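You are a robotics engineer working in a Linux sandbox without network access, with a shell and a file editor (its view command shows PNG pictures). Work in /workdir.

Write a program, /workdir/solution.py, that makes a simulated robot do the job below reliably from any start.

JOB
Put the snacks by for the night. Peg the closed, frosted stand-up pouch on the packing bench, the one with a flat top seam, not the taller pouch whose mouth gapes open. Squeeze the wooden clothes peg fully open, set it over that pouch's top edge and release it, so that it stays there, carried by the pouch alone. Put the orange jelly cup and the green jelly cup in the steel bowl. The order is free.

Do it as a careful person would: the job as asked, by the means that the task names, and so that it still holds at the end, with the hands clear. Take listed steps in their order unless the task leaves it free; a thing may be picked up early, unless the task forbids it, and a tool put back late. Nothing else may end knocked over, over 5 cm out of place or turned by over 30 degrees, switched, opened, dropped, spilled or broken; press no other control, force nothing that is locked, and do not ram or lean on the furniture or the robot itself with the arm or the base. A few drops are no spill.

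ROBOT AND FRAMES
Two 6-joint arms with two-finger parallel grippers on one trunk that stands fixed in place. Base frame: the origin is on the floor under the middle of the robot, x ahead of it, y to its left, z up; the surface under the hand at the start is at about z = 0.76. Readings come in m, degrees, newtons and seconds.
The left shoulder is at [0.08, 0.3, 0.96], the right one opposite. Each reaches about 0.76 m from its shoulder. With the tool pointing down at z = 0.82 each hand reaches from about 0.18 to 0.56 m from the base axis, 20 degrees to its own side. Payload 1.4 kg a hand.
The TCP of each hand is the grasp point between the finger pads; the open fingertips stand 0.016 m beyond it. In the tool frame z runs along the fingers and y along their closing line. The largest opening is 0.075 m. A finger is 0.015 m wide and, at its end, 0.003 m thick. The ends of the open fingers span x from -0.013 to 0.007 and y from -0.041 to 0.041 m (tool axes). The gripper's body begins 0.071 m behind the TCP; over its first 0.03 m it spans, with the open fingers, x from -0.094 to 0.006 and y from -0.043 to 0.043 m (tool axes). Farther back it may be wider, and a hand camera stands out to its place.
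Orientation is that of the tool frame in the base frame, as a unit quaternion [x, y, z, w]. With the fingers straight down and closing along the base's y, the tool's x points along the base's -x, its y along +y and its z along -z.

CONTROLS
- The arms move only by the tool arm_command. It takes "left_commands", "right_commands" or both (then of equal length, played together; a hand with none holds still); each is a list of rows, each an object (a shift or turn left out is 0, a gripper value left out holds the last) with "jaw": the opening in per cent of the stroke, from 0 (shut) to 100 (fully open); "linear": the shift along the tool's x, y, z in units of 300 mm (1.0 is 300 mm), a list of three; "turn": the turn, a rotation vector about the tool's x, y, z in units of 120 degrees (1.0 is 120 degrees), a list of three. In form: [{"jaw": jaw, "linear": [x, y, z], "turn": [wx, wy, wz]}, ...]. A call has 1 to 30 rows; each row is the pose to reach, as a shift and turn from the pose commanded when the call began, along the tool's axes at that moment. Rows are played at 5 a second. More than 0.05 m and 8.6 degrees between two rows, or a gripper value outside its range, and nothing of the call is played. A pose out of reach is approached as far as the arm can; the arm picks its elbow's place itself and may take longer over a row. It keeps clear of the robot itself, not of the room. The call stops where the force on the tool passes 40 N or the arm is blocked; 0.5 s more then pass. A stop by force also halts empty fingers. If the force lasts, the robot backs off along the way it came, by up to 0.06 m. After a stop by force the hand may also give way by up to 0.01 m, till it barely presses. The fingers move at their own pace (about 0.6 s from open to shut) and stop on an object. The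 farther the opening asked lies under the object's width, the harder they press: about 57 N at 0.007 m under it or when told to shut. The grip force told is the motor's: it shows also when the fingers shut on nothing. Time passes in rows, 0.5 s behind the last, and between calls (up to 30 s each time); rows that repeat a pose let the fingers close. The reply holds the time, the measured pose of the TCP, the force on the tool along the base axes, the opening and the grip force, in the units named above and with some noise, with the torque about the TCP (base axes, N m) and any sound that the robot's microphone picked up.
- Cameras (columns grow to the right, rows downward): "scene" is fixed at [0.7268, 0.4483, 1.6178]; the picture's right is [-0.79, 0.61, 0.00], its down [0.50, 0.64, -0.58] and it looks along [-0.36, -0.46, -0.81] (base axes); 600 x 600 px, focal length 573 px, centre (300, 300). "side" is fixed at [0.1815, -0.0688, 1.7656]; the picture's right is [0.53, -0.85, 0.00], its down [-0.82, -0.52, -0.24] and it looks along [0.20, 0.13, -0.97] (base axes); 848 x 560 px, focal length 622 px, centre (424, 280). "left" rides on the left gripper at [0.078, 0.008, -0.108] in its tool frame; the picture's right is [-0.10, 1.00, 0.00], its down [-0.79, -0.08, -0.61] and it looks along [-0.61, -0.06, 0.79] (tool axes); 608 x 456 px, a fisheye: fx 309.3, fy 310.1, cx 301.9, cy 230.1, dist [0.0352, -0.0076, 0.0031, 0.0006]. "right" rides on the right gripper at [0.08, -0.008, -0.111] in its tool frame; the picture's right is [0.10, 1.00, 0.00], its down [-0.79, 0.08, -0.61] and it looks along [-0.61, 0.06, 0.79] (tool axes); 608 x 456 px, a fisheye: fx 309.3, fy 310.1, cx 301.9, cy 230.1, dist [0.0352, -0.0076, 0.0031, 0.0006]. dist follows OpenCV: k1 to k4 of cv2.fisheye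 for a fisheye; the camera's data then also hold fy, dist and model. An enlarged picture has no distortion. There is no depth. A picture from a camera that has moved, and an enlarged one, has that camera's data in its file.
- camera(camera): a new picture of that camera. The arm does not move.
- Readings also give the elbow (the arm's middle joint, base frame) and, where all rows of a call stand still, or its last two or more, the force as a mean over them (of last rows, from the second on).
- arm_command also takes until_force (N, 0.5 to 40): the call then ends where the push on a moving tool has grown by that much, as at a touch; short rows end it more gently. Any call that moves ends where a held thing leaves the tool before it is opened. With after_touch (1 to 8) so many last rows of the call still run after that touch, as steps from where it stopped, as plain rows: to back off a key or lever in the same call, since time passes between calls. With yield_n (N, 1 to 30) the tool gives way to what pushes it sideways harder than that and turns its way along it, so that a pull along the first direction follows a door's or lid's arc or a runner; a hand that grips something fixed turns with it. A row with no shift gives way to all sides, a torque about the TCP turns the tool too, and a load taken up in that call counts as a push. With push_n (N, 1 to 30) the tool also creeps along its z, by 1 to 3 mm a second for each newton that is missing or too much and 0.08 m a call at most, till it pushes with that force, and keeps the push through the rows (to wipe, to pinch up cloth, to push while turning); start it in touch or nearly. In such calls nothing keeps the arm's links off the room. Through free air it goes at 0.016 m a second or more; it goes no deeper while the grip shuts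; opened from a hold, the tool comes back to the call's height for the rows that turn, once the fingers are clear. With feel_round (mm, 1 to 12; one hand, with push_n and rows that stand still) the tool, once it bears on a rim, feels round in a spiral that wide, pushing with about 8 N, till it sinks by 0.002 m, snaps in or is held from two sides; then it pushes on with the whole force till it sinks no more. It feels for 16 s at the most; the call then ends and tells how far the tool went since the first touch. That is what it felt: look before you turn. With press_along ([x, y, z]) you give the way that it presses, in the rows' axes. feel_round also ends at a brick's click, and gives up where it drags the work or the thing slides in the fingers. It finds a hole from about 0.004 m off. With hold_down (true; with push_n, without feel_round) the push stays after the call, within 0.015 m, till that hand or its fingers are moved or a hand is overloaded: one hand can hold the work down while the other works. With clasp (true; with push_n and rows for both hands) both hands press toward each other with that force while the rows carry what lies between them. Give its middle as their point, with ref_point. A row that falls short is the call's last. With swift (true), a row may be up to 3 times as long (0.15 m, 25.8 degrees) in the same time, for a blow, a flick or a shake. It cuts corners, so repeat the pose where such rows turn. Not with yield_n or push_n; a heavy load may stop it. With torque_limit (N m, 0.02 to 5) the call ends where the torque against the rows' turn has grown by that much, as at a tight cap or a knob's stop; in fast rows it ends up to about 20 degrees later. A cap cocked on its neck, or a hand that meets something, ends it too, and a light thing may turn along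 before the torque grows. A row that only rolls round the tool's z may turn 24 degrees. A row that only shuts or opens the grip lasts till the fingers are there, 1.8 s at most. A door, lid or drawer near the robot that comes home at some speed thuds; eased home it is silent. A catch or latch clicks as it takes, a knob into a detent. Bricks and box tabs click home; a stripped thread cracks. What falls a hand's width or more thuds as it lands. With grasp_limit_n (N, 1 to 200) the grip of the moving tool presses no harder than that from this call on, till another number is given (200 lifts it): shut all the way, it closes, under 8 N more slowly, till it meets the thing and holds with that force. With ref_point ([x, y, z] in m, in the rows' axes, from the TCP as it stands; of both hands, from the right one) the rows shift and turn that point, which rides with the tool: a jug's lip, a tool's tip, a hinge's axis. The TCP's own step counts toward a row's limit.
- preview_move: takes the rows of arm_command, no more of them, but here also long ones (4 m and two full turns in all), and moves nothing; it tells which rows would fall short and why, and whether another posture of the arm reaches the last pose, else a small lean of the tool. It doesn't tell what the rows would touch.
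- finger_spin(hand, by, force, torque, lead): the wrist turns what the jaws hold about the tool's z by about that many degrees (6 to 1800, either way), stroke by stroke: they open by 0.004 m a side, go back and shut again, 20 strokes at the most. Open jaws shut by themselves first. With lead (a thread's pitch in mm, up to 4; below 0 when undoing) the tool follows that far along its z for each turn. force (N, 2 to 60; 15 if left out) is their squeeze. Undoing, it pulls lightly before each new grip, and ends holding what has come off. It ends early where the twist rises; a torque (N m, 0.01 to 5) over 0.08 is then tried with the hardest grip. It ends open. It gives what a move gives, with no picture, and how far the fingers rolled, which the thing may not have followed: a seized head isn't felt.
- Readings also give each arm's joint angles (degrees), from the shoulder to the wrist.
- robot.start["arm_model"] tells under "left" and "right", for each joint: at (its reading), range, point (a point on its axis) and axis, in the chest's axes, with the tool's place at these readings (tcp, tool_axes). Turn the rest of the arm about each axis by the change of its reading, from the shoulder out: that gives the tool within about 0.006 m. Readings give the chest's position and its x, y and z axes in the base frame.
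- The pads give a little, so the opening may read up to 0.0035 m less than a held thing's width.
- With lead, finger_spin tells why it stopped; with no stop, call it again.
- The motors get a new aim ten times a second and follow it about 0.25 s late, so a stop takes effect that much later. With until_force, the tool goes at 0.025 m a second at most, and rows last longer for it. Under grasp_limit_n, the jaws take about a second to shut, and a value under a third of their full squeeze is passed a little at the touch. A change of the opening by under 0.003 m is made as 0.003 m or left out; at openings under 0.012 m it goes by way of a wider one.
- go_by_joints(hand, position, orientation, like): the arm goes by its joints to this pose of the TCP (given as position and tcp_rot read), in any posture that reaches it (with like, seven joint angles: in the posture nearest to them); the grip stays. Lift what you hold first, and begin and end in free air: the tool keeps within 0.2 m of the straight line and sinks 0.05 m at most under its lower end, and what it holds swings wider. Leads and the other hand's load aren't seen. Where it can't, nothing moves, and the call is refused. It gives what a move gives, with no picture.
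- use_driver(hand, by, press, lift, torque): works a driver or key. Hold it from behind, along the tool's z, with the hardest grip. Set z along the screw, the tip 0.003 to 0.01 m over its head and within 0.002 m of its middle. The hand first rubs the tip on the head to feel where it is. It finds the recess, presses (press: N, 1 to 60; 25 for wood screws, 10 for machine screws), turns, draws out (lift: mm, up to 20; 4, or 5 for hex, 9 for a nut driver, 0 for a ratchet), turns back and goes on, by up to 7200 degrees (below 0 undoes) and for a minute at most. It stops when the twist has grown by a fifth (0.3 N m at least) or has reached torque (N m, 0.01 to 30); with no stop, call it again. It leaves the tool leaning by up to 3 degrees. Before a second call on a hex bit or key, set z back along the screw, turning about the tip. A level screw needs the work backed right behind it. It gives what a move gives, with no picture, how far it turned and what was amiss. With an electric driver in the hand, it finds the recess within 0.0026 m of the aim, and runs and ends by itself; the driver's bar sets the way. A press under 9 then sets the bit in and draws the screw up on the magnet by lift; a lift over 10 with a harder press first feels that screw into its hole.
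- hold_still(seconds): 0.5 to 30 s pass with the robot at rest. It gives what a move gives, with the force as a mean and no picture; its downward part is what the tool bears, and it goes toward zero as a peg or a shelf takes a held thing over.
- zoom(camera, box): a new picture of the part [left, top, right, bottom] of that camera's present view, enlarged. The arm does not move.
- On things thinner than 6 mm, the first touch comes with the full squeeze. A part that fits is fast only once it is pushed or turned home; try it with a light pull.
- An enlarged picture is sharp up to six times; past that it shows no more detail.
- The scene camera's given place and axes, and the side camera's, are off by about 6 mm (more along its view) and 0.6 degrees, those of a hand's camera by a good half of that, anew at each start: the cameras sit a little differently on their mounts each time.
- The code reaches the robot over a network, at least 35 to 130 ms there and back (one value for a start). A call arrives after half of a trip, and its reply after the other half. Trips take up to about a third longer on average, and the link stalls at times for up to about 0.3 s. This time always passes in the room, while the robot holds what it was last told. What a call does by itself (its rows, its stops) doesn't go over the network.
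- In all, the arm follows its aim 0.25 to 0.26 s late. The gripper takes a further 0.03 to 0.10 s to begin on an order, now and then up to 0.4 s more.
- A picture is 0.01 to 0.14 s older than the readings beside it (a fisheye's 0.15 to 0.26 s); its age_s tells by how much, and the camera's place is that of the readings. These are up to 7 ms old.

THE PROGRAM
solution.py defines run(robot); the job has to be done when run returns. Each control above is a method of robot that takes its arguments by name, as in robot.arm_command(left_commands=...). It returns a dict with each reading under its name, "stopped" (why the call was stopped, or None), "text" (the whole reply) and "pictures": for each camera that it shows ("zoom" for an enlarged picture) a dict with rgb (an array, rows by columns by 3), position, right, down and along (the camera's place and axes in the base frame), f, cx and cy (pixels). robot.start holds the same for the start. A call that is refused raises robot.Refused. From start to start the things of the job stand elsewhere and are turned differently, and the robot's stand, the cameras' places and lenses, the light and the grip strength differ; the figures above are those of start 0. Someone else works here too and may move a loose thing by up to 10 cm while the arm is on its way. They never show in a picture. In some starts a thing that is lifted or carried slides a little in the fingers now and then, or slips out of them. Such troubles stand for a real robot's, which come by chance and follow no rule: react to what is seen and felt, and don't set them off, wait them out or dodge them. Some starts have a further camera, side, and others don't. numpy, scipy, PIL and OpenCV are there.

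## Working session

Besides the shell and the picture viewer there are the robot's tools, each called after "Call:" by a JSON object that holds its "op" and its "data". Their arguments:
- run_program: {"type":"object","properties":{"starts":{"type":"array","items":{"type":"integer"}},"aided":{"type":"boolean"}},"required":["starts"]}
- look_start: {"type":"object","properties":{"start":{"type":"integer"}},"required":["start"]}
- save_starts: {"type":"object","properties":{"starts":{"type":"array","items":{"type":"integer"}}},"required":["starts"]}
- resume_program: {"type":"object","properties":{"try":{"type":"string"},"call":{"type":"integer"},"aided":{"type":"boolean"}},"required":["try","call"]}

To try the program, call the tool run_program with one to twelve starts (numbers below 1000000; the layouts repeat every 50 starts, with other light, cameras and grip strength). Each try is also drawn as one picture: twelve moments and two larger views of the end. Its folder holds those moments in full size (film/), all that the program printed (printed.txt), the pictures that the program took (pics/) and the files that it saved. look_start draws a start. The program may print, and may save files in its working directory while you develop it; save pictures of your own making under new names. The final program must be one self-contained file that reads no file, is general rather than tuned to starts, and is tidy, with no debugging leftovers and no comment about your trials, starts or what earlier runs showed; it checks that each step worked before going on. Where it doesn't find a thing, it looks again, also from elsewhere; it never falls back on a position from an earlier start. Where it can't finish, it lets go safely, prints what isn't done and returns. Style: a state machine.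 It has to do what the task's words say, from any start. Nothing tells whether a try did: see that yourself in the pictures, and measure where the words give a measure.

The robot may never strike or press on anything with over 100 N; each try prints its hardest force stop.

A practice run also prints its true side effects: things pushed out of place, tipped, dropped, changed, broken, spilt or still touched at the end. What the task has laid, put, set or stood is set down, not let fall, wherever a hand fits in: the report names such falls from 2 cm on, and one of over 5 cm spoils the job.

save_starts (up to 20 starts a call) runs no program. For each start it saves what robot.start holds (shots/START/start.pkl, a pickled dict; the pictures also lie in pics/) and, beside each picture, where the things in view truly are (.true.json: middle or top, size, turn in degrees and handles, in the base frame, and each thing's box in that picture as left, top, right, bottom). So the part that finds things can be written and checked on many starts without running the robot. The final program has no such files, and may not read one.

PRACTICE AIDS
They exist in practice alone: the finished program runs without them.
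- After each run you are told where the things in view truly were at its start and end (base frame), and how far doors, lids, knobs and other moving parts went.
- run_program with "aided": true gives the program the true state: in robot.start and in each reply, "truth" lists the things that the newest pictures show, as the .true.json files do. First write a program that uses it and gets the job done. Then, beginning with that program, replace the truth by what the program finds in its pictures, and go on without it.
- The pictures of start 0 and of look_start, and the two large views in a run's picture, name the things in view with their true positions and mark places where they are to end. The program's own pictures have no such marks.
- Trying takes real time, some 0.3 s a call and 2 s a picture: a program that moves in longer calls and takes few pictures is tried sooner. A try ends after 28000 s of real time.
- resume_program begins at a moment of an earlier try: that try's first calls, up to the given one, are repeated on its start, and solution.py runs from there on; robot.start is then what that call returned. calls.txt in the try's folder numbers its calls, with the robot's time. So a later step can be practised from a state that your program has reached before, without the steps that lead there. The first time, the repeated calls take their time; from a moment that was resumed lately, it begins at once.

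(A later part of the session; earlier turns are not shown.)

```bash
cd /workdir && cat src/a_geometry.py src/c_arm.py
```

```text
"""Puts both jelly cups in the steel bowl and pegs the closed wafer-roll pouch.

Poses are 4 x 4 matrices in the base frame. Lengths are in metres, angles in degrees.
"""
import itertools
import operator

import cv2
import numpy as np
from scipy.ndimage import binary_fill_holes, map_coordinates
from scipy.optimize import least_squares
from scipy.spatial.transform import Rotation

# ------------------------------------------------------------------ geometry

X, Y, Z = 0, 1, 2
UP = np.array([0.0, 0.0, 1.0])
norm, inverse = np.linalg.norm, np.linalg.inv
first, second = operator.itemgetter(0), operator.itemgetter(1)


def pose(position, rotation=np.eye(3)):
    position = np.asarray(position, float)
    result = np.zeros(np.broadcast_shapes(position.shape[:-1], rotation.shape[:-2]) + (4, 4))
    result[..., :3, :3], result[..., :3, 3], result[..., 3, 3] = rotation, position, 1
    return result


def shift(x=0.0, y=0.0, z=0.0):
    return pose(np.stack(np.broadcast_arrays(x, y, z), -1))


def turn(axis, degrees):
    angle = np.radians(degrees)
    result = pose(np.zeros(np.shape(angle) + (3,)))
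    i, j = (axis + 1) % 3, (axis + 2) % 3
    result[..., i, i] = result[..., j, j] = np.cos(angle)
    result[..., j, i], result[..., i, j] = np.sin(angle), -np.sin(angle)
    return result


def twist(step):
    """The pose for a shift (first three numbers) and a rotation vector (last three)."""
    return pose(step[:3], Rotation.from_rotvec(step[3:], degrees=True).as_matrix())


def untwist(frame):
    return np.r_[frame[:3, 3], Rotation.from_matrix(frame[:3, :3]).as_rotvec(degrees=True)]


def at(frame):
    return frame[..., :3, 3]


def carry(frame, points):
    """Points given in a frame, expressed in that frame's parent."""
    return np.asarray(points) @ np.swapaxes(frame[..., :3, :3], -1, -2) + at(frame)[..., None, :]


def heading(frame):
    return np.degrees(np.arctan2(frame[1, X], frame[0, X]))


def apart(a, b):
    """The level distance between two poses."""
    return norm(at(a)[..., :2] - at(b)[..., :2], axis=-1)


def grid(*values):
    """All combinations of the values, one array for each argument."""
    return np.array(list(itertools.product(*values)), float).T


def circle(radius, height=0.0, count=36):
    return carry(turn(Z, np.arange(count) * 360 / count), [[radius, 0, height]])[:, 0]


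# ------------------------------------------------------------------ the things of the job

BENCH = 0.76

# Jelly cup: stands on its flange. Origin in the middle of the flange.
CUP = [circle(0.0195, 0.0005),
       np.r_[circle(0.0145, 0.001), circle(0.012, 0.016), circle(0.007, 0.0225)]]

# Bowl: part of a sphere with a flat bottom. Origin in the middle of the rim.
BOWL_RIM, BOWL_SPHERE, BOWL_HEIGHT, BOWL_DEPTH = 0.1, 0.094, 0.09, 0.087

# Peg: origin at the hinge, x toward the mouth, y along the hinge.
PEG_HALF, PEG_OPEN, PEG_ON_SEAM = np.array([0.036, 0.005, 0.006]), 12.0, 7.5

# Closed pouch: origin amid the upper ends of its wafer rolls, x along the seam.
ROLLS_HEIGHT, POUCH_HEIGHT = 0.1045, 0.159
SEAM = shift(0, 0.0011, POUCH_HEIGHT - ROLLS_HEIGHT) @ turn(Z, 2.8)  # the middle of its top edge
ROLL_ENDS = 0.001 * np.array([
    [-29.7, -12.5, -1.3], [-14.0, -11.7, -0.8], [0.3, -11.7, 0.0], [13.5, -10.7, -1.3],
    [32.0, -11.0, 1.3], [-38.0, 0.7, 0.1], [-21.2, -0.3, -0.3], [-8.6, 1.3, 0.7],
    [7.2, 0.4, 1.0], [23.2, -0.8, -1.3], [36.8, -1.2, -0.2], [-31.1, 11.5, -0.8],
    [-14.5, 11.3, 1.1], [0.1, 11.8, 0.2], [14.5, 10.5, 0.8], [29.4, 12.3, 0.7]])

# Heat sealer, only an obstacle: half size of its base, and its raised lever seen from there.
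SEALER_HALF = np.array([0.16, 0.04, 0.04])
SEALER_LEVER = shift(-0.017, 0, 0.102) @ turn(Y, 20)


CUPS = ('green', 'orange')
MOUTH = shift(PEG_HALF[X])

# The ways in which each thing can rest, seen from a level frame on the bench under it.
RESTS = {
    'peg': [shift(z=PEG_HALF[Z]), shift(z=PEG_HALF[Y]) @ turn(X, 90)],
    'bowl': [shift(z=BOWL_HEIGHT)],
    'pouch': [shift(z=ROLLS_HEIGHT)],
    **dict.fromkeys(CUPS, [shift(), shift(z=0.0177) @ turn(Y, 115), shift(z=0.0225) @ turn(Y, 180)]),
}


def footprint(name, place):
    """The level frame on the bench under a thing, and the way it rests there."""
    rest = max(RESTS[name], key=lambda rest: rest[Z, :3] @ place[Z, :3])
    return shift(*at(place)[:2], BENCH) @ turn(Z, heading(place @ inverse(rest))), rest


def settle(name, place):
    """The nearest pose in which a thing rests on the bench."""
    foot, rest = footprint(name, place)
    return foot @ rest


def peg_slats(opening=0.0):
    """The peg's two slats as convex pieces."""
    profile = [(0.036, 0), (0.036, 0.006), (-0.036, 0.006), (-0.036, 0.004), (0, 0)]
    slat = np.array([(x, y, z) for x, z in profile for y in (-0.005, 0.005)])
    slat = carry(turn(Y, -opening / 2), slat)
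    return [slat, slat * [1, 1, -1]]


# ------------------------------------------------------------------ the arms

class Setback(Exception):
    """A step did not work; the job goes on from a safe state."""


class BadGrip(Setback):
    """What the hand holds has to be set down and taken anew."""


class Slide(Exception):
    """The open peg has slid between the fingers and has to be measured anew."""


UPPER_ARM, FOREARM, WRIST, CRANK, HAND = 0.264, (0.245, 0.06), 0.074, 0.044, 0.1663
LIMITS = np.array([[-148, 173], [-88, 118], [2, 175], [-88, 88], [2, 178], [-118, 118]])
PLAY = np.array([0.17, 0.52, 0.24, 0.24, 0.2, 0.3])  # how far each joint stops short of its aim
HOME = np.array([-5.0, 3, 82, 78, 90, 0])
STROKE = 0.075
CAMERA = np.array([0.08, 0, -0.11])
FINGERS_DOWN = turn(Y, 180)

# Balls that cover the hand: x, y, z in the tool frame and radius. A finger's y counts from its pad.
FINGER_BALLS = 0.001 * np.array([
    (4, 2, 14, 2), (-4, 2, 14, 2), (3, 3, 4, 3.5), (-13, 3, 4, 3.5), (2, 5, -8, 5), (-23, 5, -8, 5),
    (-1, 8, -25, 8), (-22, 8, -25, 9), (-45, 8, -28, 8), (-5, 12, -45, 12), (-33, 12, -45, 13),
    (-60, 10, -42, 11), (-85, 10, -48, 10)])
BODY_BALLS = 0.001 * np.array(
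    [(x, y, -68, 25) for x in (-76, -44, -12) for y in (-38, 0, 38)]
    + [(-44, 0, z, 38) for z in (-110, -150, -190, -230)]
    + [(-85, 0, -100, 25), (25, 0, -126, 16), (55, 0, -122, 16), (87, 0, -119, 28)])


class Arm:
    """Kinematics, body model and motion of one arm."""

    def __init__(self, link, name):
        self.link, self.name, self.side = link, name, 1 if name == 'left' else -1
        self.command, self.lead = self.tool, np.zeros(6)  # lead: how far the aim is into each joint's play
        self.held = None

    @property
    def tool(self):
        readings = self.link.readings
        rotation = Rotation.from_quat(readings[f'{self.name}_tcp_rot']).as_matrix()
        return pose(readings[f'{self.name}_position'], rotation)

    @property
    def joints(self):
        return self.solve(self.tool)[0]

    @property
    def width(self):
        return self.link.readings[f'{self.name}_width']

    def frames(self, joints):
        """The frames of shoulder, elbow, wrist, knuckle and tool."""
        q, side = np.moveaxis(joints, -1, 0), self.side
        shoulder = shift(0.06, 0.3 * side, 0.96) @ turn(Z, -side * q[0]) @ shift(0.02)
        elbow = shoulder @ turn(Y, q[1]) @ shift(z=UPPER_ARM)
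        wrist = elbow @ turn(Y, q[2] - 90) @ shift(FOREARM[0], 0, FOREARM[1])
        knuckle = wrist @ turn(Y, q[3]) @ shift(WRIST)
        tool = knuckle @ turn(Z, side * (q[4] - 90)) @ turn(X, -side * q[5]) @ turn(Y, 90) @ shift(CRANK, 0, HAND)
        return shoulder, elbow, wrist, knuckle, tool

    def solve(self, tool):
        """Joint angles for tool poses, and the slack left: degrees to a limit or millimetres of reach."""
        knuckle = at(tool @ shift(-CRANK, 0, -HAND)) - [0.06, 0.3 * self.side, 0.96]
        yaw = np.degrees(np.arctan2(knuckle[..., Y], knuckle[..., X]))
        local = turn(Z, -yaw) @ tool
        pitch = np.arctan2(-local[..., Z, Z], local[..., X, Z])
        out = norm(knuckle[..., :2], axis=-1) - 0.02 - WRIST * np.cos(pitch)
        up = knuckle[..., Z] + WRIST * np.sin(pitch)
        span, fore = np.hypot(out, up), np.hypot(*FOREARM)
        bend = np.arccos(np.clip((span ** 2 - UPPER_ARM ** 2 - fore ** 2) / (2 * UPPER_ARM * fore), -1, 1))
        lift = np.degrees(np.arctan2(out, up) - np.arctan2(fore * np.sin(bend), UPPER_ARM + fore * np.cos(bend)))
        elbow = np.degrees(bend + np.arctan2(FOREARM[1], FOREARM[0]))
        swing = np.degrees(np.arcsin(np.clip(local[..., Y, Z], -1, 1)))
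        rest = turn(Z, -swing) @ turn(Y, -np.degrees(pitch)) @ local @ turn(Y, -90)
        roll = np.degrees(np.arctan2(rest[..., Z, Y], rest[..., Y, Y]))
        joints = np.stack([-self.side * yaw, lift, elbow, np.degrees(pitch) + 90 - lift - elbow,
                           90 + self.side * swing, -self.side * roll], -1)
        room = np.minimum(joints - LIMITS[:, 0], LIMITS[:, 1] - joints).min(-1)
        return joints, np.minimum(room, 1000 * (UPPER_ARM + fore - span))

    def balls(self, joints, width, load=None):
        """Middles and radii of balls that cover the hand and its load, then nine for the limbs."""
        shoulder, elbow, wrist, knuckle, tool = self.frames(joints)
        finger = FINGER_BALLS + [0, width / 2, 0, 0]
        hand = np.r_[np.stack([finger, finger * [1, -1, 1, 1]], 1).reshape(-1, 4), BODY_BALLS]
        if load is not None:
            hand = np.r_[hand, load.balls]
        limbs = [at(a) + (at(b) - at(a)) * share for a, b in ((shoulder, elbow), (elbow, wrist))
                 for share in (0.25, 0.5, 0.75, 1)] + [at(knuckle @ shift(z=0.065))]
        radii = np.r_[hand[:, 3] + 0.04 * norm(hand[:, :3], axis=1), np.full(len(limbs), 0.055)]
        return np.concatenate([carry(tool, hand[:, :3]), np.stack(limbs, -2)], -2), radii

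    def play(self, poses, jaw=None, **options):
        """Sends the poses as rows. Returns why the robot stopped, or None."""
        for begin in range(0, len(poses), 30):
            steps = [untwist(inverse(self.command) @ target) for target in poses[begin:begin + 30]]
            rows = [{'linear': list(step[:3] / 0.3), 'turn': list(step[3:] / 120)} for step in steps]
            if jaw is not None:
                rows[0]['jaw'] = jaw
            stopped = self.link.move(**{f'{self.name}_commands': rows}, **options)
            if stopped:
                self.command, self.lead = self.tool, np.zeros(6)
                return stopped
            aims = np.array([self.command, *poses[begin:begin + 30]])
            for change in np.diff(self.solve(aims)[0], axis=0):
                self.lead = np.clip(self.lead + change, -PLAY, PLAY)
            self.command = aims[-1]
        return None

    def follow(self, stations, pace=1.0, **options):
        """Goes through the joint positions, easing in and out. Returns why it stopped, or None."""
        path = through([self.solve(self.command)[0], *stations], 40)
        tools = self.frames(path)[-1]
        steps = np.array([untwist(step) for step in inverse(tools[:-1]) @ tools[1:]])
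        rows = np.maximum(norm(steps[:, :3], axis=1) / 0.03, norm(steps[:, 3:], axis=1) / 5.2) / pace
        clock = np.r_[0, np.cumsum(rows + 1e-9)]
        count = int(clock[-1]) + 1
        times = clock[-1] * (1 - np.cos(np.pi * np.r_[1:count + 1, count] / count)) / 2
        joints = np.stack([np.interp(times, clock, angle) for angle in path.T], -1)
        return self.play(self.frames(joints)[-1], **options)

    def advance(self, changes, pace=0.5, **options):
        """Turns the joints by a series of changes, aiming farther by the play of those that reverse."""
        aims, lead = [self.solve(self.command)[0]], self.lead
        for change in changes:
            slack = np.where(abs(change) > 0.005, np.sign(change) * PLAY - lead, 0)
            aims += [aims[-1] + slack, aims[-1] + slack + change]
            lead = lead + slack
        return self.follow(aims[1:], pace, **options)

    def line(self, goal, pace=0.5, **options):
        """Goes straight to a pose."""
        start = self.tool
        step = untwist(inverse(start) @ goal)
        count = int(norm(step[:3]) / 0.015) + 1
        path, slack = self.solve(np.array([start @ twist(step * k / count) for k in range(count + 1)]))
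        if slack[-1] < 0:
            raise Setback(f'the {self.name} arm cannot reach')
        return self.advance(np.diff(path, axis=0) * (np.ptp(path, axis=0) > 0.07), pace, **options)

    def stroke(self, point, change):
        """Lifts a point of the tool and brings it down again, shifted by a change.

        Only three joints do this and always arrive from the same side, so that friction spoils it least.
        """
        aim, movers = self.solve(self.command)[0], np.eye(6)[[0, 2, 3]]
        spots = at(self.frames(np.r_[[aim], aim + 0.1 * movers])[-1] @ point)
        turns = 0.1 * inverse(spots[1:] - spots[0]) @ movers
        goal, up = aim + change @ turns, 0.014 * turns[Z]
        stations = [aim, aim + up, goal + up + 0.8 * movers[0], goal + up, goal + up / 2, goal]
        return self.play(self.frames(through(stations, 5)[1:])[-1])

    def place(self, goal, within=0.0025, pace=0.5):
        """Goes straight to a pose and corrects until the readings agree."""
        for _ in range(5):
            error = untwist(inverse(self.tool) @ goal)
            if norm(error[:3]) < within and norm(error[3:]) < 1.5:
                return
            stopped = self.line(goal, pace)
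            if stopped:
                raise Setback(f'the {self.name} arm stopped: {stopped}')

    def grip(self, width, force=200):
        self.play([self.command] * 3, 100 * width / STROKE, grasp_limit_n=force)
        return self.width


def through(stations, count):
    """Evenly spaced joint positions along a chain of stations."""
    legs = [np.linspace(a, b, count, endpoint=False) for a, b in zip(stations, stations[1:])]
    return np.concatenate([*legs, stations[-1:]])


class Link:
    """The robot's latest readings, and its cameras with their corrections."""

    def __init__(self, robot):
        self.robot, self.readings = robot, robot.start
        self.arms = {name: Arm(self, name) for name in ('left', 'right')}
        pictures = robot.start['pictures']
        self.fixed = [name for name in ('side', 'scene') if name in pictures]
        self.gains = {name: white_balance(picture) for name, picture in pictures.items()}
        self.lenses = {name: Lens(picture) for name, picture in pictures.items()}
        self.mounts = {name: inverse(arm.tool) @ self.lenses[name].frame for name, arm in self.arms.items()}
        self.offsets = {name: np.zeros(3) for name in pictures}  # of a hand's camera: in the tool frame

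    def move(self, **arguments):
        self.readings = self.robot.arm_command(**arguments)
        return self.readings['stopped']

    def correct(self, camera, frame):
        axes = self.arms[camera].tool[:3, :3] if camera in self.arms else np.eye(3)
        return pose(axes @ self.offsets[camera]) @ frame

    def lens(self, camera):
        lens = Lens(self.lenses[camera].data)
        if camera in self.arms:
            lens.frame = self.arms[camera].tool @ self.mounts[camera]
        lens.frame = self.correct(camera, lens.frame)
        return lens

    def look(self, camera, point=None, radius=None):
        """A new picture: the whole view, or enlarged around a point."""
        if point is None:
            picture = self.robot.camera(camera=camera)['pictures'][camera]
        else:
            lens = self.lens(camera)
            half = np.clip(radius * lens.scale(point), 20, lens.size.min() / 2)
            middle = np.clip(lens.project(point), half, lens.size - half)
            box = [int(edge) for edge in (*(middle - half), *(middle + half))]
            picture = self.robot.zoom(camera=camera, box=box)['pictures']['zoom']
        view = View(picture, self.gains[camera])
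        view.frame = self.correct(camera, view.frame)
        return view
```

```bash
cd /workdir && cat src/d_plan.py
```

```text
# ------------------------------------------------------------------ planning

BOXES = {  # boxes that cover each thing: frame and half size
    'peg': [(shift(), PEG_HALF)],
    'pouch': [(SEAM @ shift(z=-0.08), (0.076, 0.013, 0.08)), (SEAM @ shift(z=-0.098), (0.074, 0.034, 0.062))],
    'sealer': [(shift(), SEALER_HALF + 0.015), (SEALER_LEVER, (0.18, 0.04, 0.035))],
    **dict.fromkeys(CUPS, [(shift(z=0.011), (0.018, 0.018, 0.012))]),
}
SHELF = shift(0.02, 0, 0.8), (0.11, 0.4, 0.16)  # carries the arms
OPENING = {'peg': 0.028, **dict.fromkeys(CUPS, 0.052)}
OPENING_IN_BOWL = 0.044
BITE = 0.0029  # how far the peg's mouth goes over the seam: only the very edge is stiff enough to carry it


def tail_grip(slant):
    """The peg's pose in a hand that pinches its tails, slanting toward the camera's side."""
    return shift(z=0.015) @ turn(Y, slant - 90) @ turn(X, -90) @ shift(0.0165)


def leans_off(grip):
    """Whether a hand holds the peg by its sides and leaves room for another at its tails."""
    return abs(grip[Y, Y]) > 0.7 and grip[Z, X] < (0.16 if grip[X, X] < 0 else -0.26)


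def on_its_side(peg):
    """Whether the peg lies so that a hand can pinch its tails from above."""
    return abs(peg[Z, Y]) > 0.7


def box_distance(frame, half, points):
    beyond = abs(carry(inverse(frame), points)) - half
    return norm(np.maximum(beyond, 0), axis=-1) + np.minimum(beyond.max(-1), 0)


def ball_distance(points, middles, radii):
    squares = (points ** 2).sum(-1)[..., None] - 2 * points @ middles.T + (middles ** 2).sum(-1)
    return (np.sqrt(np.maximum(squares, 0)) - radii).min(-1)


def distance_to(name, frame, points):
    if name != 'bowl':
        return np.min([box_distance(frame @ part, half, points) for part, half in BOXES[name]], 0)
    local = points - at(frame)
    out, up = norm(local[..., :2], axis=-1), local[..., Z]
    wall = abs(np.minimum(BOWL_SPHERE - np.hypot(out, up + 0.003), up + BOWL_DEPTH))
    return np.minimum(np.hypot(out - 0.097, up) - 0.003, np.where(up < 0, wall, 1))


class Held:
    """A thing in a hand, with its pose in the tool frame; for the open peg also the width over its tails."""

    def __init__(self, name, grip, pinch=None):
        self.name, self.grip, self.pinch = name, grip, pinch
        if name == 'peg':
            middles, radius = grid(np.linspace(-0.03, 0.03, 5), [0], [0]).T, 0.006
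        else:
            middles, radius = np.r_[circle(0.015, 0.003, 8), [[0, 0, 0.017]]], 0.005
        self.balls = np.c_[carry(grip, middles), np.full(len(middles), radius)]


class Planner:
    """Knows where the things stand, and picks poses and routes that keep clear of them.

    A merit is zero at best, and -inf where nothing is fit.
    """

    def __init__(self, arms):
        self.arms = arms
        self.places = {}
        self.random = np.random.default_rng(0)
        self.map_frame, self.bare = shift(0.5, 0, BENCH), np.zeros((201, 201), np.uint8)

    def other(self, arm):
        return next(other for other in self.arms.values() if other is not arm)

    def map_bench(self, view):
        self.bare |= view.flatten(view.colour('bench'), self.map_frame, 0.5, 0.005) > 0.5

    def bare_around(self, points):
        """How far the bench is bare around points on it."""
        reach = cv2.distanceTransform(cv2.morphologyEx(self.bare, cv2.MORPH_CLOSE, disc(3)), cv2.DIST_L2, 5)
        cells = (points - at(self.map_frame))[..., 1::-1] / 0.005 + 100
        return 0.005 * map_coordinates(reach, np.moveaxis(cells, -1, 0), order=1)

    def on_sealer(self, view, place):
        """Whether what a camera shows at a place is in fact a part of the sealer."""
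        sight = np.linspace(at(place), at(view.frame), 100)
        return 'sealer' in self.places and box_distance(self.places['sealer'], SEALER_HALF, sight).min() < 0

    def in_bowl(self, name):
        return name in CUPS and {name, 'bowl'} <= set(self.places) and apart(self.places[name], self.places['bowl']) < 0.066

    def room(self, points, skip=()):
        """The distance from points to the nearest thing."""
        gaps = [distance_to(name, frame, points) for name, frame in self.places.items() if name not in skip]
        return np.min([np.ones(points.shape[:-1]), *gaps], 0)

    def gaps(self, arm, joints, width, skip=()):
        """The gap from each of the arm's balls to anything; skipping the bench spares only fingertips and load."""
        middles, radii = arm.balls(joints, width, None if 'load' in skip else arm.held)
        gaps = np.minimum(self.room(middles, skip),
                          middles[..., Z] - BENCH + 0.025 * ('bench' in skip) * (radii < 0.009))
        gaps[..., :-9] = np.minimum(gaps[..., :-9], box_distance(*SHELF, middles[..., :-9, :]))
        if 'arm' not in skip:
            other = self.other(arm)
            gaps = np.minimum(gaps, ball_distance(middles, *other.balls(other.joints, other.width, other.held)) - 0.015)
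        return gaps - radii

    def clearance(self, *conditions):
        return self.gaps(*conditions).min(-1)

    def rate(self, arm, ways, width, skip=(), need=0.006, want=0.03):
        """The merits of ways (candidate, step, pose), by the arm's slack and clearance."""
        joints, slack = arm.solve(ways)
        slack, gap = slack.min(1), self.clearance(arm, joints, width, skip).min(1, initial=1)
        merit = 2 * np.minimum(gap / want - 1, 0) + 400 * np.minimum(gap, 0) + 1.5 * np.minimum(slack / 18 - 1, 0)
        return np.where((gap > need) & (slack > 3), merit, -np.inf)

    def best(self, arm, ways, cost, options, *conditions):
        """The best merit among ways that have a cost, and the option that belongs to it."""
        fit = np.flatnonzero(arm.solve(ways)[1].min(1, initial=99) > 3)
        fit, found = fit[np.argsort(cost[fit])], (-np.inf, None)
        for some in np.array_split(fit, len(fit) // 100 + 1):
            if not len(some) or -cost[some[0]] < found[0]:
                break
            merit = self.rate(arm, ways[some], *conditions) - cost[some]
            if merit.max() > found[0]:
                found = merit.max(), options[some[merit.argmax()]]
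        return found

    def route(self, arm, goal):
        """The shortest of a few chains of joint positions to the goal that soon gains a good clearance."""
        start = arm.joints
        ends = np.array([start, goal])[:, None]
        end_gaps, end_balls = self.gaps(arm, ends, arm.width), arm.balls(ends, arm.width, arm.held)[0]
        lifts = np.array([(0, -a, -b, 0, 0, 0) for a, b in ((0, 0), (8, 0), (8, 8), (20, 0), (15, 15), (32, 10))])
        chains = [[start, start + a, *middle, goal + b, goal] for middle in ([], [HOME]) for a in lifts for b in lifts]
        chains.sort(key=lambda chain: norm(np.diff(chain, axis=0) * [1, 1, 1, 0.5, 0.5, 0.3], axis=1).sum())
        most, best = -np.inf, None
        for chain in chains:
            path = through(chain, 15)
            gaps = self.gaps(arm, path, arm.width)
            gone = norm(arm.balls(path, arm.width, arm.held)[0] - end_balls, axis=-1)
            spare = (gaps - np.minimum((end_gaps + 0.25 * gone).min(0), 0.04)).min() + 0.004
            clear = (gaps > np.minimum(end_gaps.min(0) - 0.004, 0.012)).all()
            if clear and spare > most and arm.solve(arm.frames(path)[-1])[1].min() > 0:
                most, best = spare, chain[1:]
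                if spare > 0:
                    break
        if best is None:
            raise Setback(f'no clear way for the {arm.name} arm')
        return best

    def vantage(self, arm, point, cost, distances=(0.26, 0.32), skip=()):
        """A pose well clear of everything from which the hand's camera sees a point."""
        yaw, tilt, roll, aim, away = grid(range(-135, 136, 15), range(0, 61, 10), range(-90, 91, 30), (8, 20), distances)
        sights = pose(point) @ turn(Z, yaw) @ FINGERS_DOWN @ turn(Y, -tilt) @ turn(Z, roll)
        tools = sights @ shift(z=-away) @ turn(Y, aim) @ pose(-CAMERA)
        rays = carry(sights, grid([0], [0], -np.linspace(0.02, 0.25, 12)).T)
        cost = (cost(-sights[:, :3, Z]) + 3 * (self.room(rays, skip).min(1) < 0.025)
                + norm(arm.solve(tools)[0] - arm.joints, axis=1) / 200)
        return self.best(arm, tools[:, None], cost, tools, arm.width, (), 0.035, 0.07)

    def grasp(self, arm, name, place, passing=False):
        """The tool's pose on a cup, or on the mouth half of the peg.

        For passing the peg on: leaning off its tails or, if it lies on its side, right on them.
        """
        foot, rest = footprint(name, place)
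        if name == 'peg' and passing and on_its_side(place):
            yaw, tilt, roll = grid([180], (25, 30), (-7, 0, 7))
            foot, height, cost = foot @ shift(-0.02), 0.0015, (30 - tilt) / 10 + abs(roll) / 7
        elif name == 'peg':
            yaw, tilt, roll = grid((0, 180), range(-35, 36, 5), (-14, -7, 0, 7, 14))
            cost = abs(tilt) / 40 + yaw / 600 + abs(roll) / 10 + 9 * passing * np.where(yaw, tilt < 20, tilt > 5)
            foot, height = foot @ shift(0.02), 0.0015
        else:
            lying = abs(rest[Z, Z]) < 0.9
            yaw, tilt, roll = grid(range(0, 360, 180 if lying else 10), range(-20, 41, 10), [0])
            cost, height = abs(tilt - 20) / 60, 0.005
        axes = turn(Z, yaw) @ FINGERS_DOWN @ turn(X, roll) @ turn(Y, -tilt)
        corners = [(x, y, z) for x, z in ((0.006, 0), (-0.005, 0), (-0.024, -0.02)) for y in (-0.008, 0.008)]
        tips = shift(z=height - carry(axes, corners)[..., Z].min(1)) @ axes @ shift(z=-0.016)
        pads = carry(tips, [(-0.001, 0, 0.011)])[:, 0] * [1, 1, 0]
        tools = foot @ pose(-pads) @ tips
        ways = tools[:, None] @ shift(z=-np.array([0, 0.025, 0.05]))
        stretch = max(apart(foot, arm.frames(HOME)[0]) - 0.47, 0)
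        cost = cost + abs(arm.solve(tools)[0][:, 5]) / 300 + stretch / 0.07
        return self.best(arm, ways, cost, tools, OPENING[name], (name, 'bench', 'arm'), -0.008)

    def into_bowl(self, arm, grip):
        """The tool's pose for letting go of a cup low inside the bowl, and the way out from there."""
        middle, half = np.array([(-0.03, 0, 0, 40, 0, 0), (0.045, 0.04, 30, 30, 115, 1)])
        found = -np.inf, None
        for spread, count in ((1, 20000), (0.3, 4000), (0.3, 4000), (0.1, 2000)):
            draws = middle + spread * half * self.random.uniform(-1, 1, (count, 6))
            ways, cost = self.bowl_ways(arm, grip, *draws.T)
            merit, k = self.best(arm, ways, cost, range(count), OPENING_IN_BOWL, ('bench', 'load', 'arm', *CUPS), -0.02, 0.015)
            if merit > found[0]:
                found, middle = (merit, ways[k]), draws[k]
        return found

    def bowl_ways(self, arm, grip, out, aside, yaw, tilt, roll, spare):
        """Ways out of the bowl for a cup held just above its wall, and their costs."""
        bowl = self.places['bowl']
        outward = at(bowl) - at(arm.frames(HOME)[0])
        facing = pose(at(bowl)) @ turn(Z, np.degrees(np.arctan2(outward[Y], outward[X])))
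        cups = turn(Z, yaw) @ FINGERS_DOWN @ turn(Y, -tilt) @ turn(Z, roll) @ grip
        cups = shift(out, aside) @ pose(-carry(cups, [(0, 0, 0.008)])[:, 0]) @ cups
        points = carry(cups, np.concatenate([piece[::3] for piece in CUP]))
        wall = -0.003 - np.sqrt(np.maximum(BOWL_SPHERE ** 2 - (points[..., :2] ** 2).sum(-1), 0))
        fall = 0.07 * spare ** 4
        height = (np.maximum(wall, -BOWL_DEPTH) - points[..., Z]).max(1) + 0.005 + fall
        cups = facing @ shift(z=height) @ cups
        ups, backs = np.array([(0, 0.02, 0.05, 0.09), (0, 0, 0.01, 0.025)])
        ways = shift(z=ups) @ (cups @ inverse(grip))[:, None] @ shift(z=-backs)
        others = [self.places[name] for name in CUPS if self.in_bowl(name)]
        if others:
            crowding = np.maximum(0.046 - apart(cups, others[0]), 0) / 0.007
        else:
            crowding = np.maximum(0.5 - abs(aside) / 0.04, 0)
        return ways, (height + BOWL_DEPTH + fall) / 0.015 + (1 - cups[:, Z, Z]) + crowding

    def onto_bench(self, arm, usefulness):
        """The tool's pose for setting its load on bare bench, where it is of the most use."""
        name, grip = arm.held.name, arm.held.grip
        x, y, yaw, tilt = self.random.uniform((0.28, -0.3, -150, -35), (0.52, 0.3, 150, 40), (30000, 4)).T
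        loads = turn(Z, yaw) @ FINGERS_DOWN @ turn(Y, -tilt) @ grip
        loads = pose(-at(loads)) @ loads
        shape = np.concatenate(peg_slats() if name == 'peg' else [piece[::3] for piece in CUP])
        height = -carry(loads, shape)[..., Z].min(1)
        loads = shift(x, y, BENCH + height) @ loads
        free = np.minimum(self.bare_around(at(loads)), self.room(at(loads)) - 0.01)
        cost = np.hypot(x - 0.38, y) / 0.3 + height / 0.004 - np.minimum(free, 0.08) / 0.03
        some = np.flatnonzero(free > 0.04)
        some = some[np.argsort(cost[some])[:1500]]
        ways = shift(z=np.array([0, 0.05])) @ (loads[some] @ inverse(grip))[:, None]
        merit = self.rate(arm, ways, OPENING[name], ('bench',)) - cost[some]
        rated = [(merit[k] + max(usefulness(loads[some[k]]), -20), ways[k, 0]) for k in np.argsort(-merit)[:240:4]]
        return max(rated, key=first, default=(-np.inf, None))

    def onto_pouch(self, arm, grip):
        """The pose of the peg's mouth on the top edge, in the seam's frame, with the rolls in the camera's view."""
        flip, along, tip, lean = grid((0, 180), (0.005, 0.015, 0.025, 0.035, 0.045), (-8, -4, 0, 4, 8), (-4, 0, 4))
        seats = turn(Z, flip) @ shift(-along) @ turn(Z, 90) @ turn(Y, 90 + tip) @ turn(Z, lean)
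        tools = self.places['pouch'] @ SEAM @ seats @ inverse(grip @ MOUTH)
        ways = np.stack([shift(z=-BITE) @ tools, shift(z=0.02) @ tools, shift(z=0.03) @ tools @ shift(z=-0.02)], 1)
        ends = carry(inverse(shift(z=0.01) @ tools) @ self.places['pouch'], ROLL_ENDS) - CAMERA
        unseen = np.mean(ends[..., X] > 0.02 * ends[..., Z], -1)
        cost = along / 0.08 + abs(tip) / 10 + abs(lean) / 6 + 4 * unseen
        return self.best(arm, ways, cost, seats, 0.045, ('peg', 'arm', 'load'), 0.002, 0.02)

    def meeting(self, giver, taker, grip):
        """The poses of the giving tool and of the peg for passing it to the taker's grip on its tails."""
        pegs = pose(self.random.uniform((0.3, -0.2, 0.84), (0.48, 0.15, 1.02), (60000, 3)),
                    Rotation.from_quat(self.random.normal(size=(60000, 4))).as_matrix())
        sides = turn(X, 180 * self.random.integers(2, size=len(pegs)))
        gives = (pegs @ sides @ inverse(giver.held.grip))[:, None] @ shift(z=-np.array([0, 0.05]))
        takes = (pegs @ inverse(grip))[:, None] @ shift(z=-np.array([0, 0.06]))
        sight = at(pegs) - at(takes[:, 0] @ pose(CAMERA))
        fit = (giver.solve(gives)[1].min(1) > 8) & (taker.solve(takes)[1].min(1) > 8) & (sight[:, Z] < -0.04)
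        pegs, gives, takes, sight = pegs[fit], gives[fit], takes[fit], sight[fit]
        behind = at(pegs) + sight * ((BENCH - at(pegs)[:, Z]) / sight[:, Z])[:, None]
        backdrop = np.minimum(self.bare_around(behind), self.room(np.linspace(at(pegs), behind, 6, axis=1)).min(1))
        merit = (sum(self.rate(arm, ways, 0.03, ('arm',), 0.025, 0.05) for arm, ways in ((giver, gives), (taker, takes)))
                 + np.minimum(backdrop, 0.1) / 0.05 - (at(pegs)[:, Z] - BENCH) / 0.2
                 + np.minimum(self.bare_around(at(pegs)), 0.08) / 0.06)
        for k in np.argsort(-merit)[:np.isfinite(merit).sum()]:
            balls = [arm.balls(arm.solve(ways[k, 0])[0], 0.02) for arm, ways in ((giver, gives), (taker, takes))]
            (middles, radii), (others, sizes) = [(m[r > 0.02], r[r > 0.02]) for m, r in balls]
            if (ball_distance(middles, others, sizes) - radii).min() > 0.018:
                return gives[k, 0], pegs[k]
        raise BadGrip('the hands cannot meet')
```

```bash
cd /workdir && sed -n 1,290p src/e_job.py
```

```text
# ------------------------------------------------------------------ the job

TASKS = {'green': 'the green jelly cup in the bowl', 'orange': 'the orange jelly cup in the bowl',
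         'peg': 'the peg on the closed pouch'}  # the peg comes last, so that nothing brushes it off
MOST_STEPS = 70  # states passed for one task
GRIP_FORCE = {'peg': 200, **dict.fromkeys(CUPS, 18)}
GRIP_WIDTH = {'peg': (0.003, 0.0145), **dict.fromkeys(CUPS, (0.012, 0.042))}
TAILS_SHUT = 0.012  # the width over the peg's tails with nothing in its mouth
TAILS_OPEN = 0.0063, 0.0097  # the same fully open: pinched near their ends, and near the hinge
TAILS_TAPER = 0.21
ASIDE = 0.006  # from the middle of the open peg's mouth to that of a jaw
LOOKOUTS = ((0.4, 0.0), (0.4, 0.25), (0.4, -0.25), (0.58, 0.15), (0.58, -0.15))


def need(found, trouble):
    """The option that a planner has found, if it is fit."""
    merit, option = found
    if not np.isfinite(merit):
        raise Setback(trouble)
    return option


class Job:
    """A state machine: each state is a method that returns the next state."""

    def __init__(self, robot):
        self.robot, self.link = robot, Link(robot)
        self.arms = self.link.arms
        self.plan = Planner(self.arms)
        self.places = self.plan.places
        self.todo, self.given_up = list(TASKS), []
        self.steps, self.setbacks, self.trouble = 0, 0, None
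        self.task = self.todo[0]
        self.arm = None  # the arm at work
        self.taker = self.slant = None  # the arm that will set the peg, and how it will hold it
        self.pouch = None  # the pouch's pose as that arm's camera sees it
        self.edge = None  # the height of its top edge as that arm feels it
        self.drift = 0.06  # how far the fixed cameras may still be off

    def run(self):
        state = self.prepare
        while state is not None and self.steps < MOST_STEPS + 4:
            self.steps += 1
            try:
                state = state() if self.steps < MOST_STEPS else self.give_up()
            except Slide:
                state = self.hover
            except (Setback, self.robot.Refused) as trouble:
                print(f'{state.__name__}: {trouble}')
                self.trouble, state = trouble, self.recover
        undone = [TASKS[name] for name in self.given_up + self.todo]
        print('Not done: ' + '; '.join(undone) if undone else 'All done.')

    def next_task(self):
        self.todo.pop(0)
        self.steps = self.setbacks = 0
        return self.choose

    # ---------------------------------------------------------- states

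    def prepare(self):
        """Corrects the cameras, notes the sealer and takes the arms out of the view."""
        views = {name: View(picture, self.link.gains[name]) for name, picture in self.robot.start['pictures'].items()}
        sealer = find_sealer(views.values())
        if sealer is not None:
            self.places['sealer'] = sealer
        for arm in self.arms.values():
            self.calibrate(arm)
            arm.follow([HOME])
        bowls = [self.locate('bowl', name, views[name]) for name in self.link.fixed]
        if len(bowls) == 2 and all(bowl is not None for bowl in bowls):
            self.link.offsets[self.link.fixed[1]][:2] = (at(bowls[0]) - at(bowls[1]))[:2]
        self.plan.map_bench(views[self.link.fixed[0]])
        return self.choose

    def choose(self):
        """Looks over the bench and picks what to do next."""
        if not self.todo:
            return None
        self.task = self.todo[0]
        self.survey()
        for name in ('pouch', 'bowl', self.task):
            if name not in self.places and name not in self.loads():
                self.search(name)
        if self.plan.in_bowl(self.task):
            return self.next_task()
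        return self.deliver if self.loads() else self.inspect

    def inspect(self):
        """Looks at the thing from a safe distance; at the peg from its side, to tell tails from mouth."""
        name, place = self.task, self.places[self.task]
        across = footprint(name, place)[0][:3, Y]

        def cost(toward_camera):
            return 8 * abs(abs(toward_camera @ across) - 0.72) if name == 'peg' else 1 - toward_camera[:, Z]

        if name == 'peg':
            self.choose_taker()
        options = []
        for arm in self.arms.values():
            merit, tool = self.plan.vantage(arm, at(place), cost, skip=(name,))
            options.append((merit + 2 * (arm is self.choose_grasp()[0]), (arm, tool)))
        self.arm, tool = need(max(options, key=first), f'no place to look at the {name} from')
        self.travel(self.arm, tool)
        self.survey()
        place = self.locate(name, self.arm.name, self.link.look(self.arm.name), at(self.places[name]), 0.12)
        if place is None:
            del self.places[name]
            raise Setback(f'the {name} is not where it was')
        self.anchor(name, place)
        if name == 'peg':
            self.note(name, orient_peg(self.link.look(self.arm.name, at(place), 0.05), place))
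            self.choose_taker()
        return self.take

    def take(self):
        """Goes down onto the thing under the eye of the hand's camera, grips it and lifts it."""
        name = self.task
        arm, tool = self.choose_grasp()
        if tool is None:
            raise Setback(f'no hand can get at the {name}')
        self.arm, grip = arm, inverse(tool) @ self.places[name]
        self.go_home(self.plan.other(arm))
        arm.grip(OPENING[name])
        self.travel(arm, tool @ shift(z=-0.05))
        for back, within in ((0.05, 0.015), (0.02, 0.002), (0, 0), (0, 0), (0, 0)):
            seen = self.track(arm, name, 0.02 + 0.8 * back)
            goal = pose(at(seen @ inverse(grip)), (self.places[name] @ inverse(grip))[:3, :3])
            if self.plan.clearance(arm, arm.solve(goal)[0], arm.width, (name, 'bench')) < -0.012:
                raise Setback(f'there is no room to take the {name}')
            if back:
                arm.place(goal @ shift(z=-back), within)
            elif norm(at(goal) - at(arm.tool)) < 0.0025:
                break
            else:
                arm.line(goal, 0.3)
        grip = inverse(arm.tool) @ seen
        grip[Y, 3] = 0
        arm.grip(0, GRIP_FORCE[name])
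        arm.held = Held(name, grip)
        del self.places[name]
        self.feel_load(arm)
        arm.line(shift(z=0.03) @ arm.tool @ shift(z=-0.015))
        self.feel_load(arm)
        by_tails = name == 'peg' and at(inverse(grip) @ shift(z=0.011))[X] < -0.008
        return self.squeeze if by_tails and abs(grip[Y, Z]) > 0.7 else self.deliver

    def deliver(self):
        """Decides where the thing in the hand goes."""
        arm = self.arm
        if arm.held.pinch:
            return self.hover
        if self.task == 'peg':
            return self.hand_over if arm is not self.taker and leans_off(arm.held.grip) else self.relay
        if arm is self.bowl_arm() or self.plan.into_bowl(arm, arm.held.grip)[0] > -2.5:
            return self.put_in_bowl
        return self.relay

    def relay(self):
        """Sets the thing down where the other hand gets at it."""
        self.set_down(self.arm)
        self.go_home(self.arm)
        return self.choose

    def put_in_bowl(self):
        """Lowers the cup into the bowl and lets go; the next look tells whether it is there."""
        arm = self.arm
        way = need(self.plan.into_bowl(arm, arm.held.grip), 'the bowl is out of reach')
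        self.travel(arm, way[-1])
        self.feel_load(arm)
        bowl, quality = fit_bowl(self.link.look(arm.name), self.places['bowl'], (0.012, 0.012, 0.008, 3, 3, 1))
        if quality < 0.4 or apart(bowl, self.places['bowl']) > 0.03:
            raise Setback('the bowl is not where it was')
        self.anchor('bowl', bowl)
        way = need(self.plan.into_bowl(arm, arm.held.grip), 'the bowl is out of reach')
        self.travel(arm, way[-1])
        for tool in way[-2:0:-1]:
            arm.place(tool, 0.004)
            self.feel_load(arm)
        arm.line(way[0], 0.3)
        self.release(arm, OPENING_IN_BOWL)
        for tool in way[1:]:
            arm.line(tool)
        self.go_home(arm)
        return self.choose

    def hand_over(self):
        """The other hand pinches the peg's tails, which opens it, and takes it over."""
        giver, taker, grip = self.arm, self.taker, tail_grip(self.slant)
        tool, peg = self.plan.meeting(giver, taker, grip)
        self.travel(giver, tool)
        peg = giver.tool @ inverse(tool) @ peg
        taker.grip(0.026)
        self.travel(taker, peg @ inverse(grip) @ shift(z=-0.06))
        for back, reach in ((0.035, 0.027), (0.012, 0.006), (0, 0.003), *[(0, 0)] * 8):
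            self.feel_load(giver)
            view = self.link.look(taker.name, at(peg), 0.06)
            if reach:
                peg, quality = fit_peg(view, match_peg(view, peg, reach), (0.004, 0.008, 0.004, 2, 4, 3))
            else:
                peg, quality = fit_peg(view, peg, (0.002, 0.001, 0.002, 0.5, 1, 1))
            if quality < 0.45 or peg_cover(view, peg, 0, 0.004) < 0.6:
                raise Setback('the peg is not to be seen in the hand')
            goal = peg @ inverse(grip)
            if back:
                taker.place(goal @ shift(z=-back), 0.003, 0.3)
            elif (abs(at(inverse(peg) @ taker.tool @ grip)) < (0.002, 0.002, 0.003)).all():
                break
            else:
                taker.line(goal, 0.3)
        else:
            raise Setback('the hands do not come together')
        grip = inverse(taker.tool) @ peg
        if not TAILS_OPEN[0] < taker.grip(0) < GRIP_WIDTH['peg'][1]:
            raise Setback('the fingers have not got the tails well')
        self.release(giver, 0.03)
        self.arm, taker.held = taker, Held('peg', grip)
        giver.line(giver.tool @ shift(z=-0.05))
        return self.squeeze

    def squeeze(self):
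        """Lets the peg shut, so that its tails lie flat on the pads, and squeezes it fully open."""
        arm = self.arm
        arm.grip(0, 4)
        arm.held.pinch = arm.grip(0)
        self.see_load(arm, 0.002, 4)
        self.go_home(self.plan.other(arm))
        return self.choose

    def hover(self):
        """Brings the open peg upright over the pouch's top edge, one jaw above the seam."""
        arm = self.arm
        merit, seat = self.plan.onto_pouch(arm, arm.held.grip)
        if not np.isfinite(merit):
            raise BadGrip('the top of the pouch is out of reach')
        self.pouch = self.places['pouch']
        tool = self.pouch @ SEAM @ seat @ inverse(arm.held.grip @ MOUTH)
        self.travel(arm, shift(z=0.03) @ tool @ shift(z=-0.02))
        for height, reach in ((0.022, 0.03), (0.012, 0.01), (0.012, 0.008)):
            self.see_load(arm)
            mouth = self.see_mouth(arm, reach)
            goal = shift(0, ASIDE, height) @ seat
            arm.place(self.pouch @ SEAM @ goal @ inverse(self.pouch @ SEAM @ mouth) @ arm.tool, pace=0.3)
        return self.feel_edge

    def feel_edge(self):
        """Dabs lower and lower until one jaw lands on the top edge at the same height again and again."""
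        across, above = at(self.see_mouth(self.arm))[1:]
        drop, heights = above - 0.004, np.zeros(0)
        for _ in range(18):
            seen, above, height = self.dab(ASIDE - across, drop)
            across, heights = (ASIDE + seen) / 2, np.r_[heights, height]
            lowest = heights[heights < heights.min() + 0.0006]
            if above < -0.007:
                break
            if len(lowest) >= 4 and above < 0.006:
                self.edge = np.median(lowest)
                return self.straddle
            drop = 0.0015 * (len(lowest) != 3 or height not in lowest)
        raise Setback("the pouch's top edge is not to be felt")

    def straddle(self):
        """Dabs until the mouth rests just deep enough over the seam; each dab tells more of where that is."""
        spots = np.linspace(-0.005, 0.005, 101)
        odds = np.exp(-(spots / 0.0025) ** 2)
        across, drop = at(self.see_mouth(self.arm))[Y], -0.001
        for _ in range(30):
            aim = spots[odds.argmax()]
            seen, _, height = self.dab(aim - across, drop)
            across, depth = (aim + seen) / 2, self.edge - height
            if abs(depth - BITE) < 0.0008:
                return self.let_go
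            near, landed = np.exp(-((spots - seen) / 0.0012) ** 2), abs(depth) < 0.0007
            odds *= 1 - 0.7 * near if landed else 1 + 9 * near * (depth > 0)
            drop = 0.0 if landed else 0.6 * (BITE - depth)
        raise Setback('the peg does not go over the seam')

    def let_go(self):
        """Eases the squeeze until the peg's spring bears on the seam, then opens the fingers."""
        arm = self.arm
        empty = (2 * TAILS_SHUT + arm.width) / 3
        for force in (28, 14, 6):
            if arm.grip(0, force) > empty:
                arm.grip(0)
                raise Setback("the seam is not between the peg's jaws")
        self.places['peg'] = arm.tool @ arm.held.grip
        self.release(arm, 0.02)
        arm.grip(0.045)
        self.back_off(arm, (0.03, 0), (0.02, 0.03))
        return self.check_peg
```

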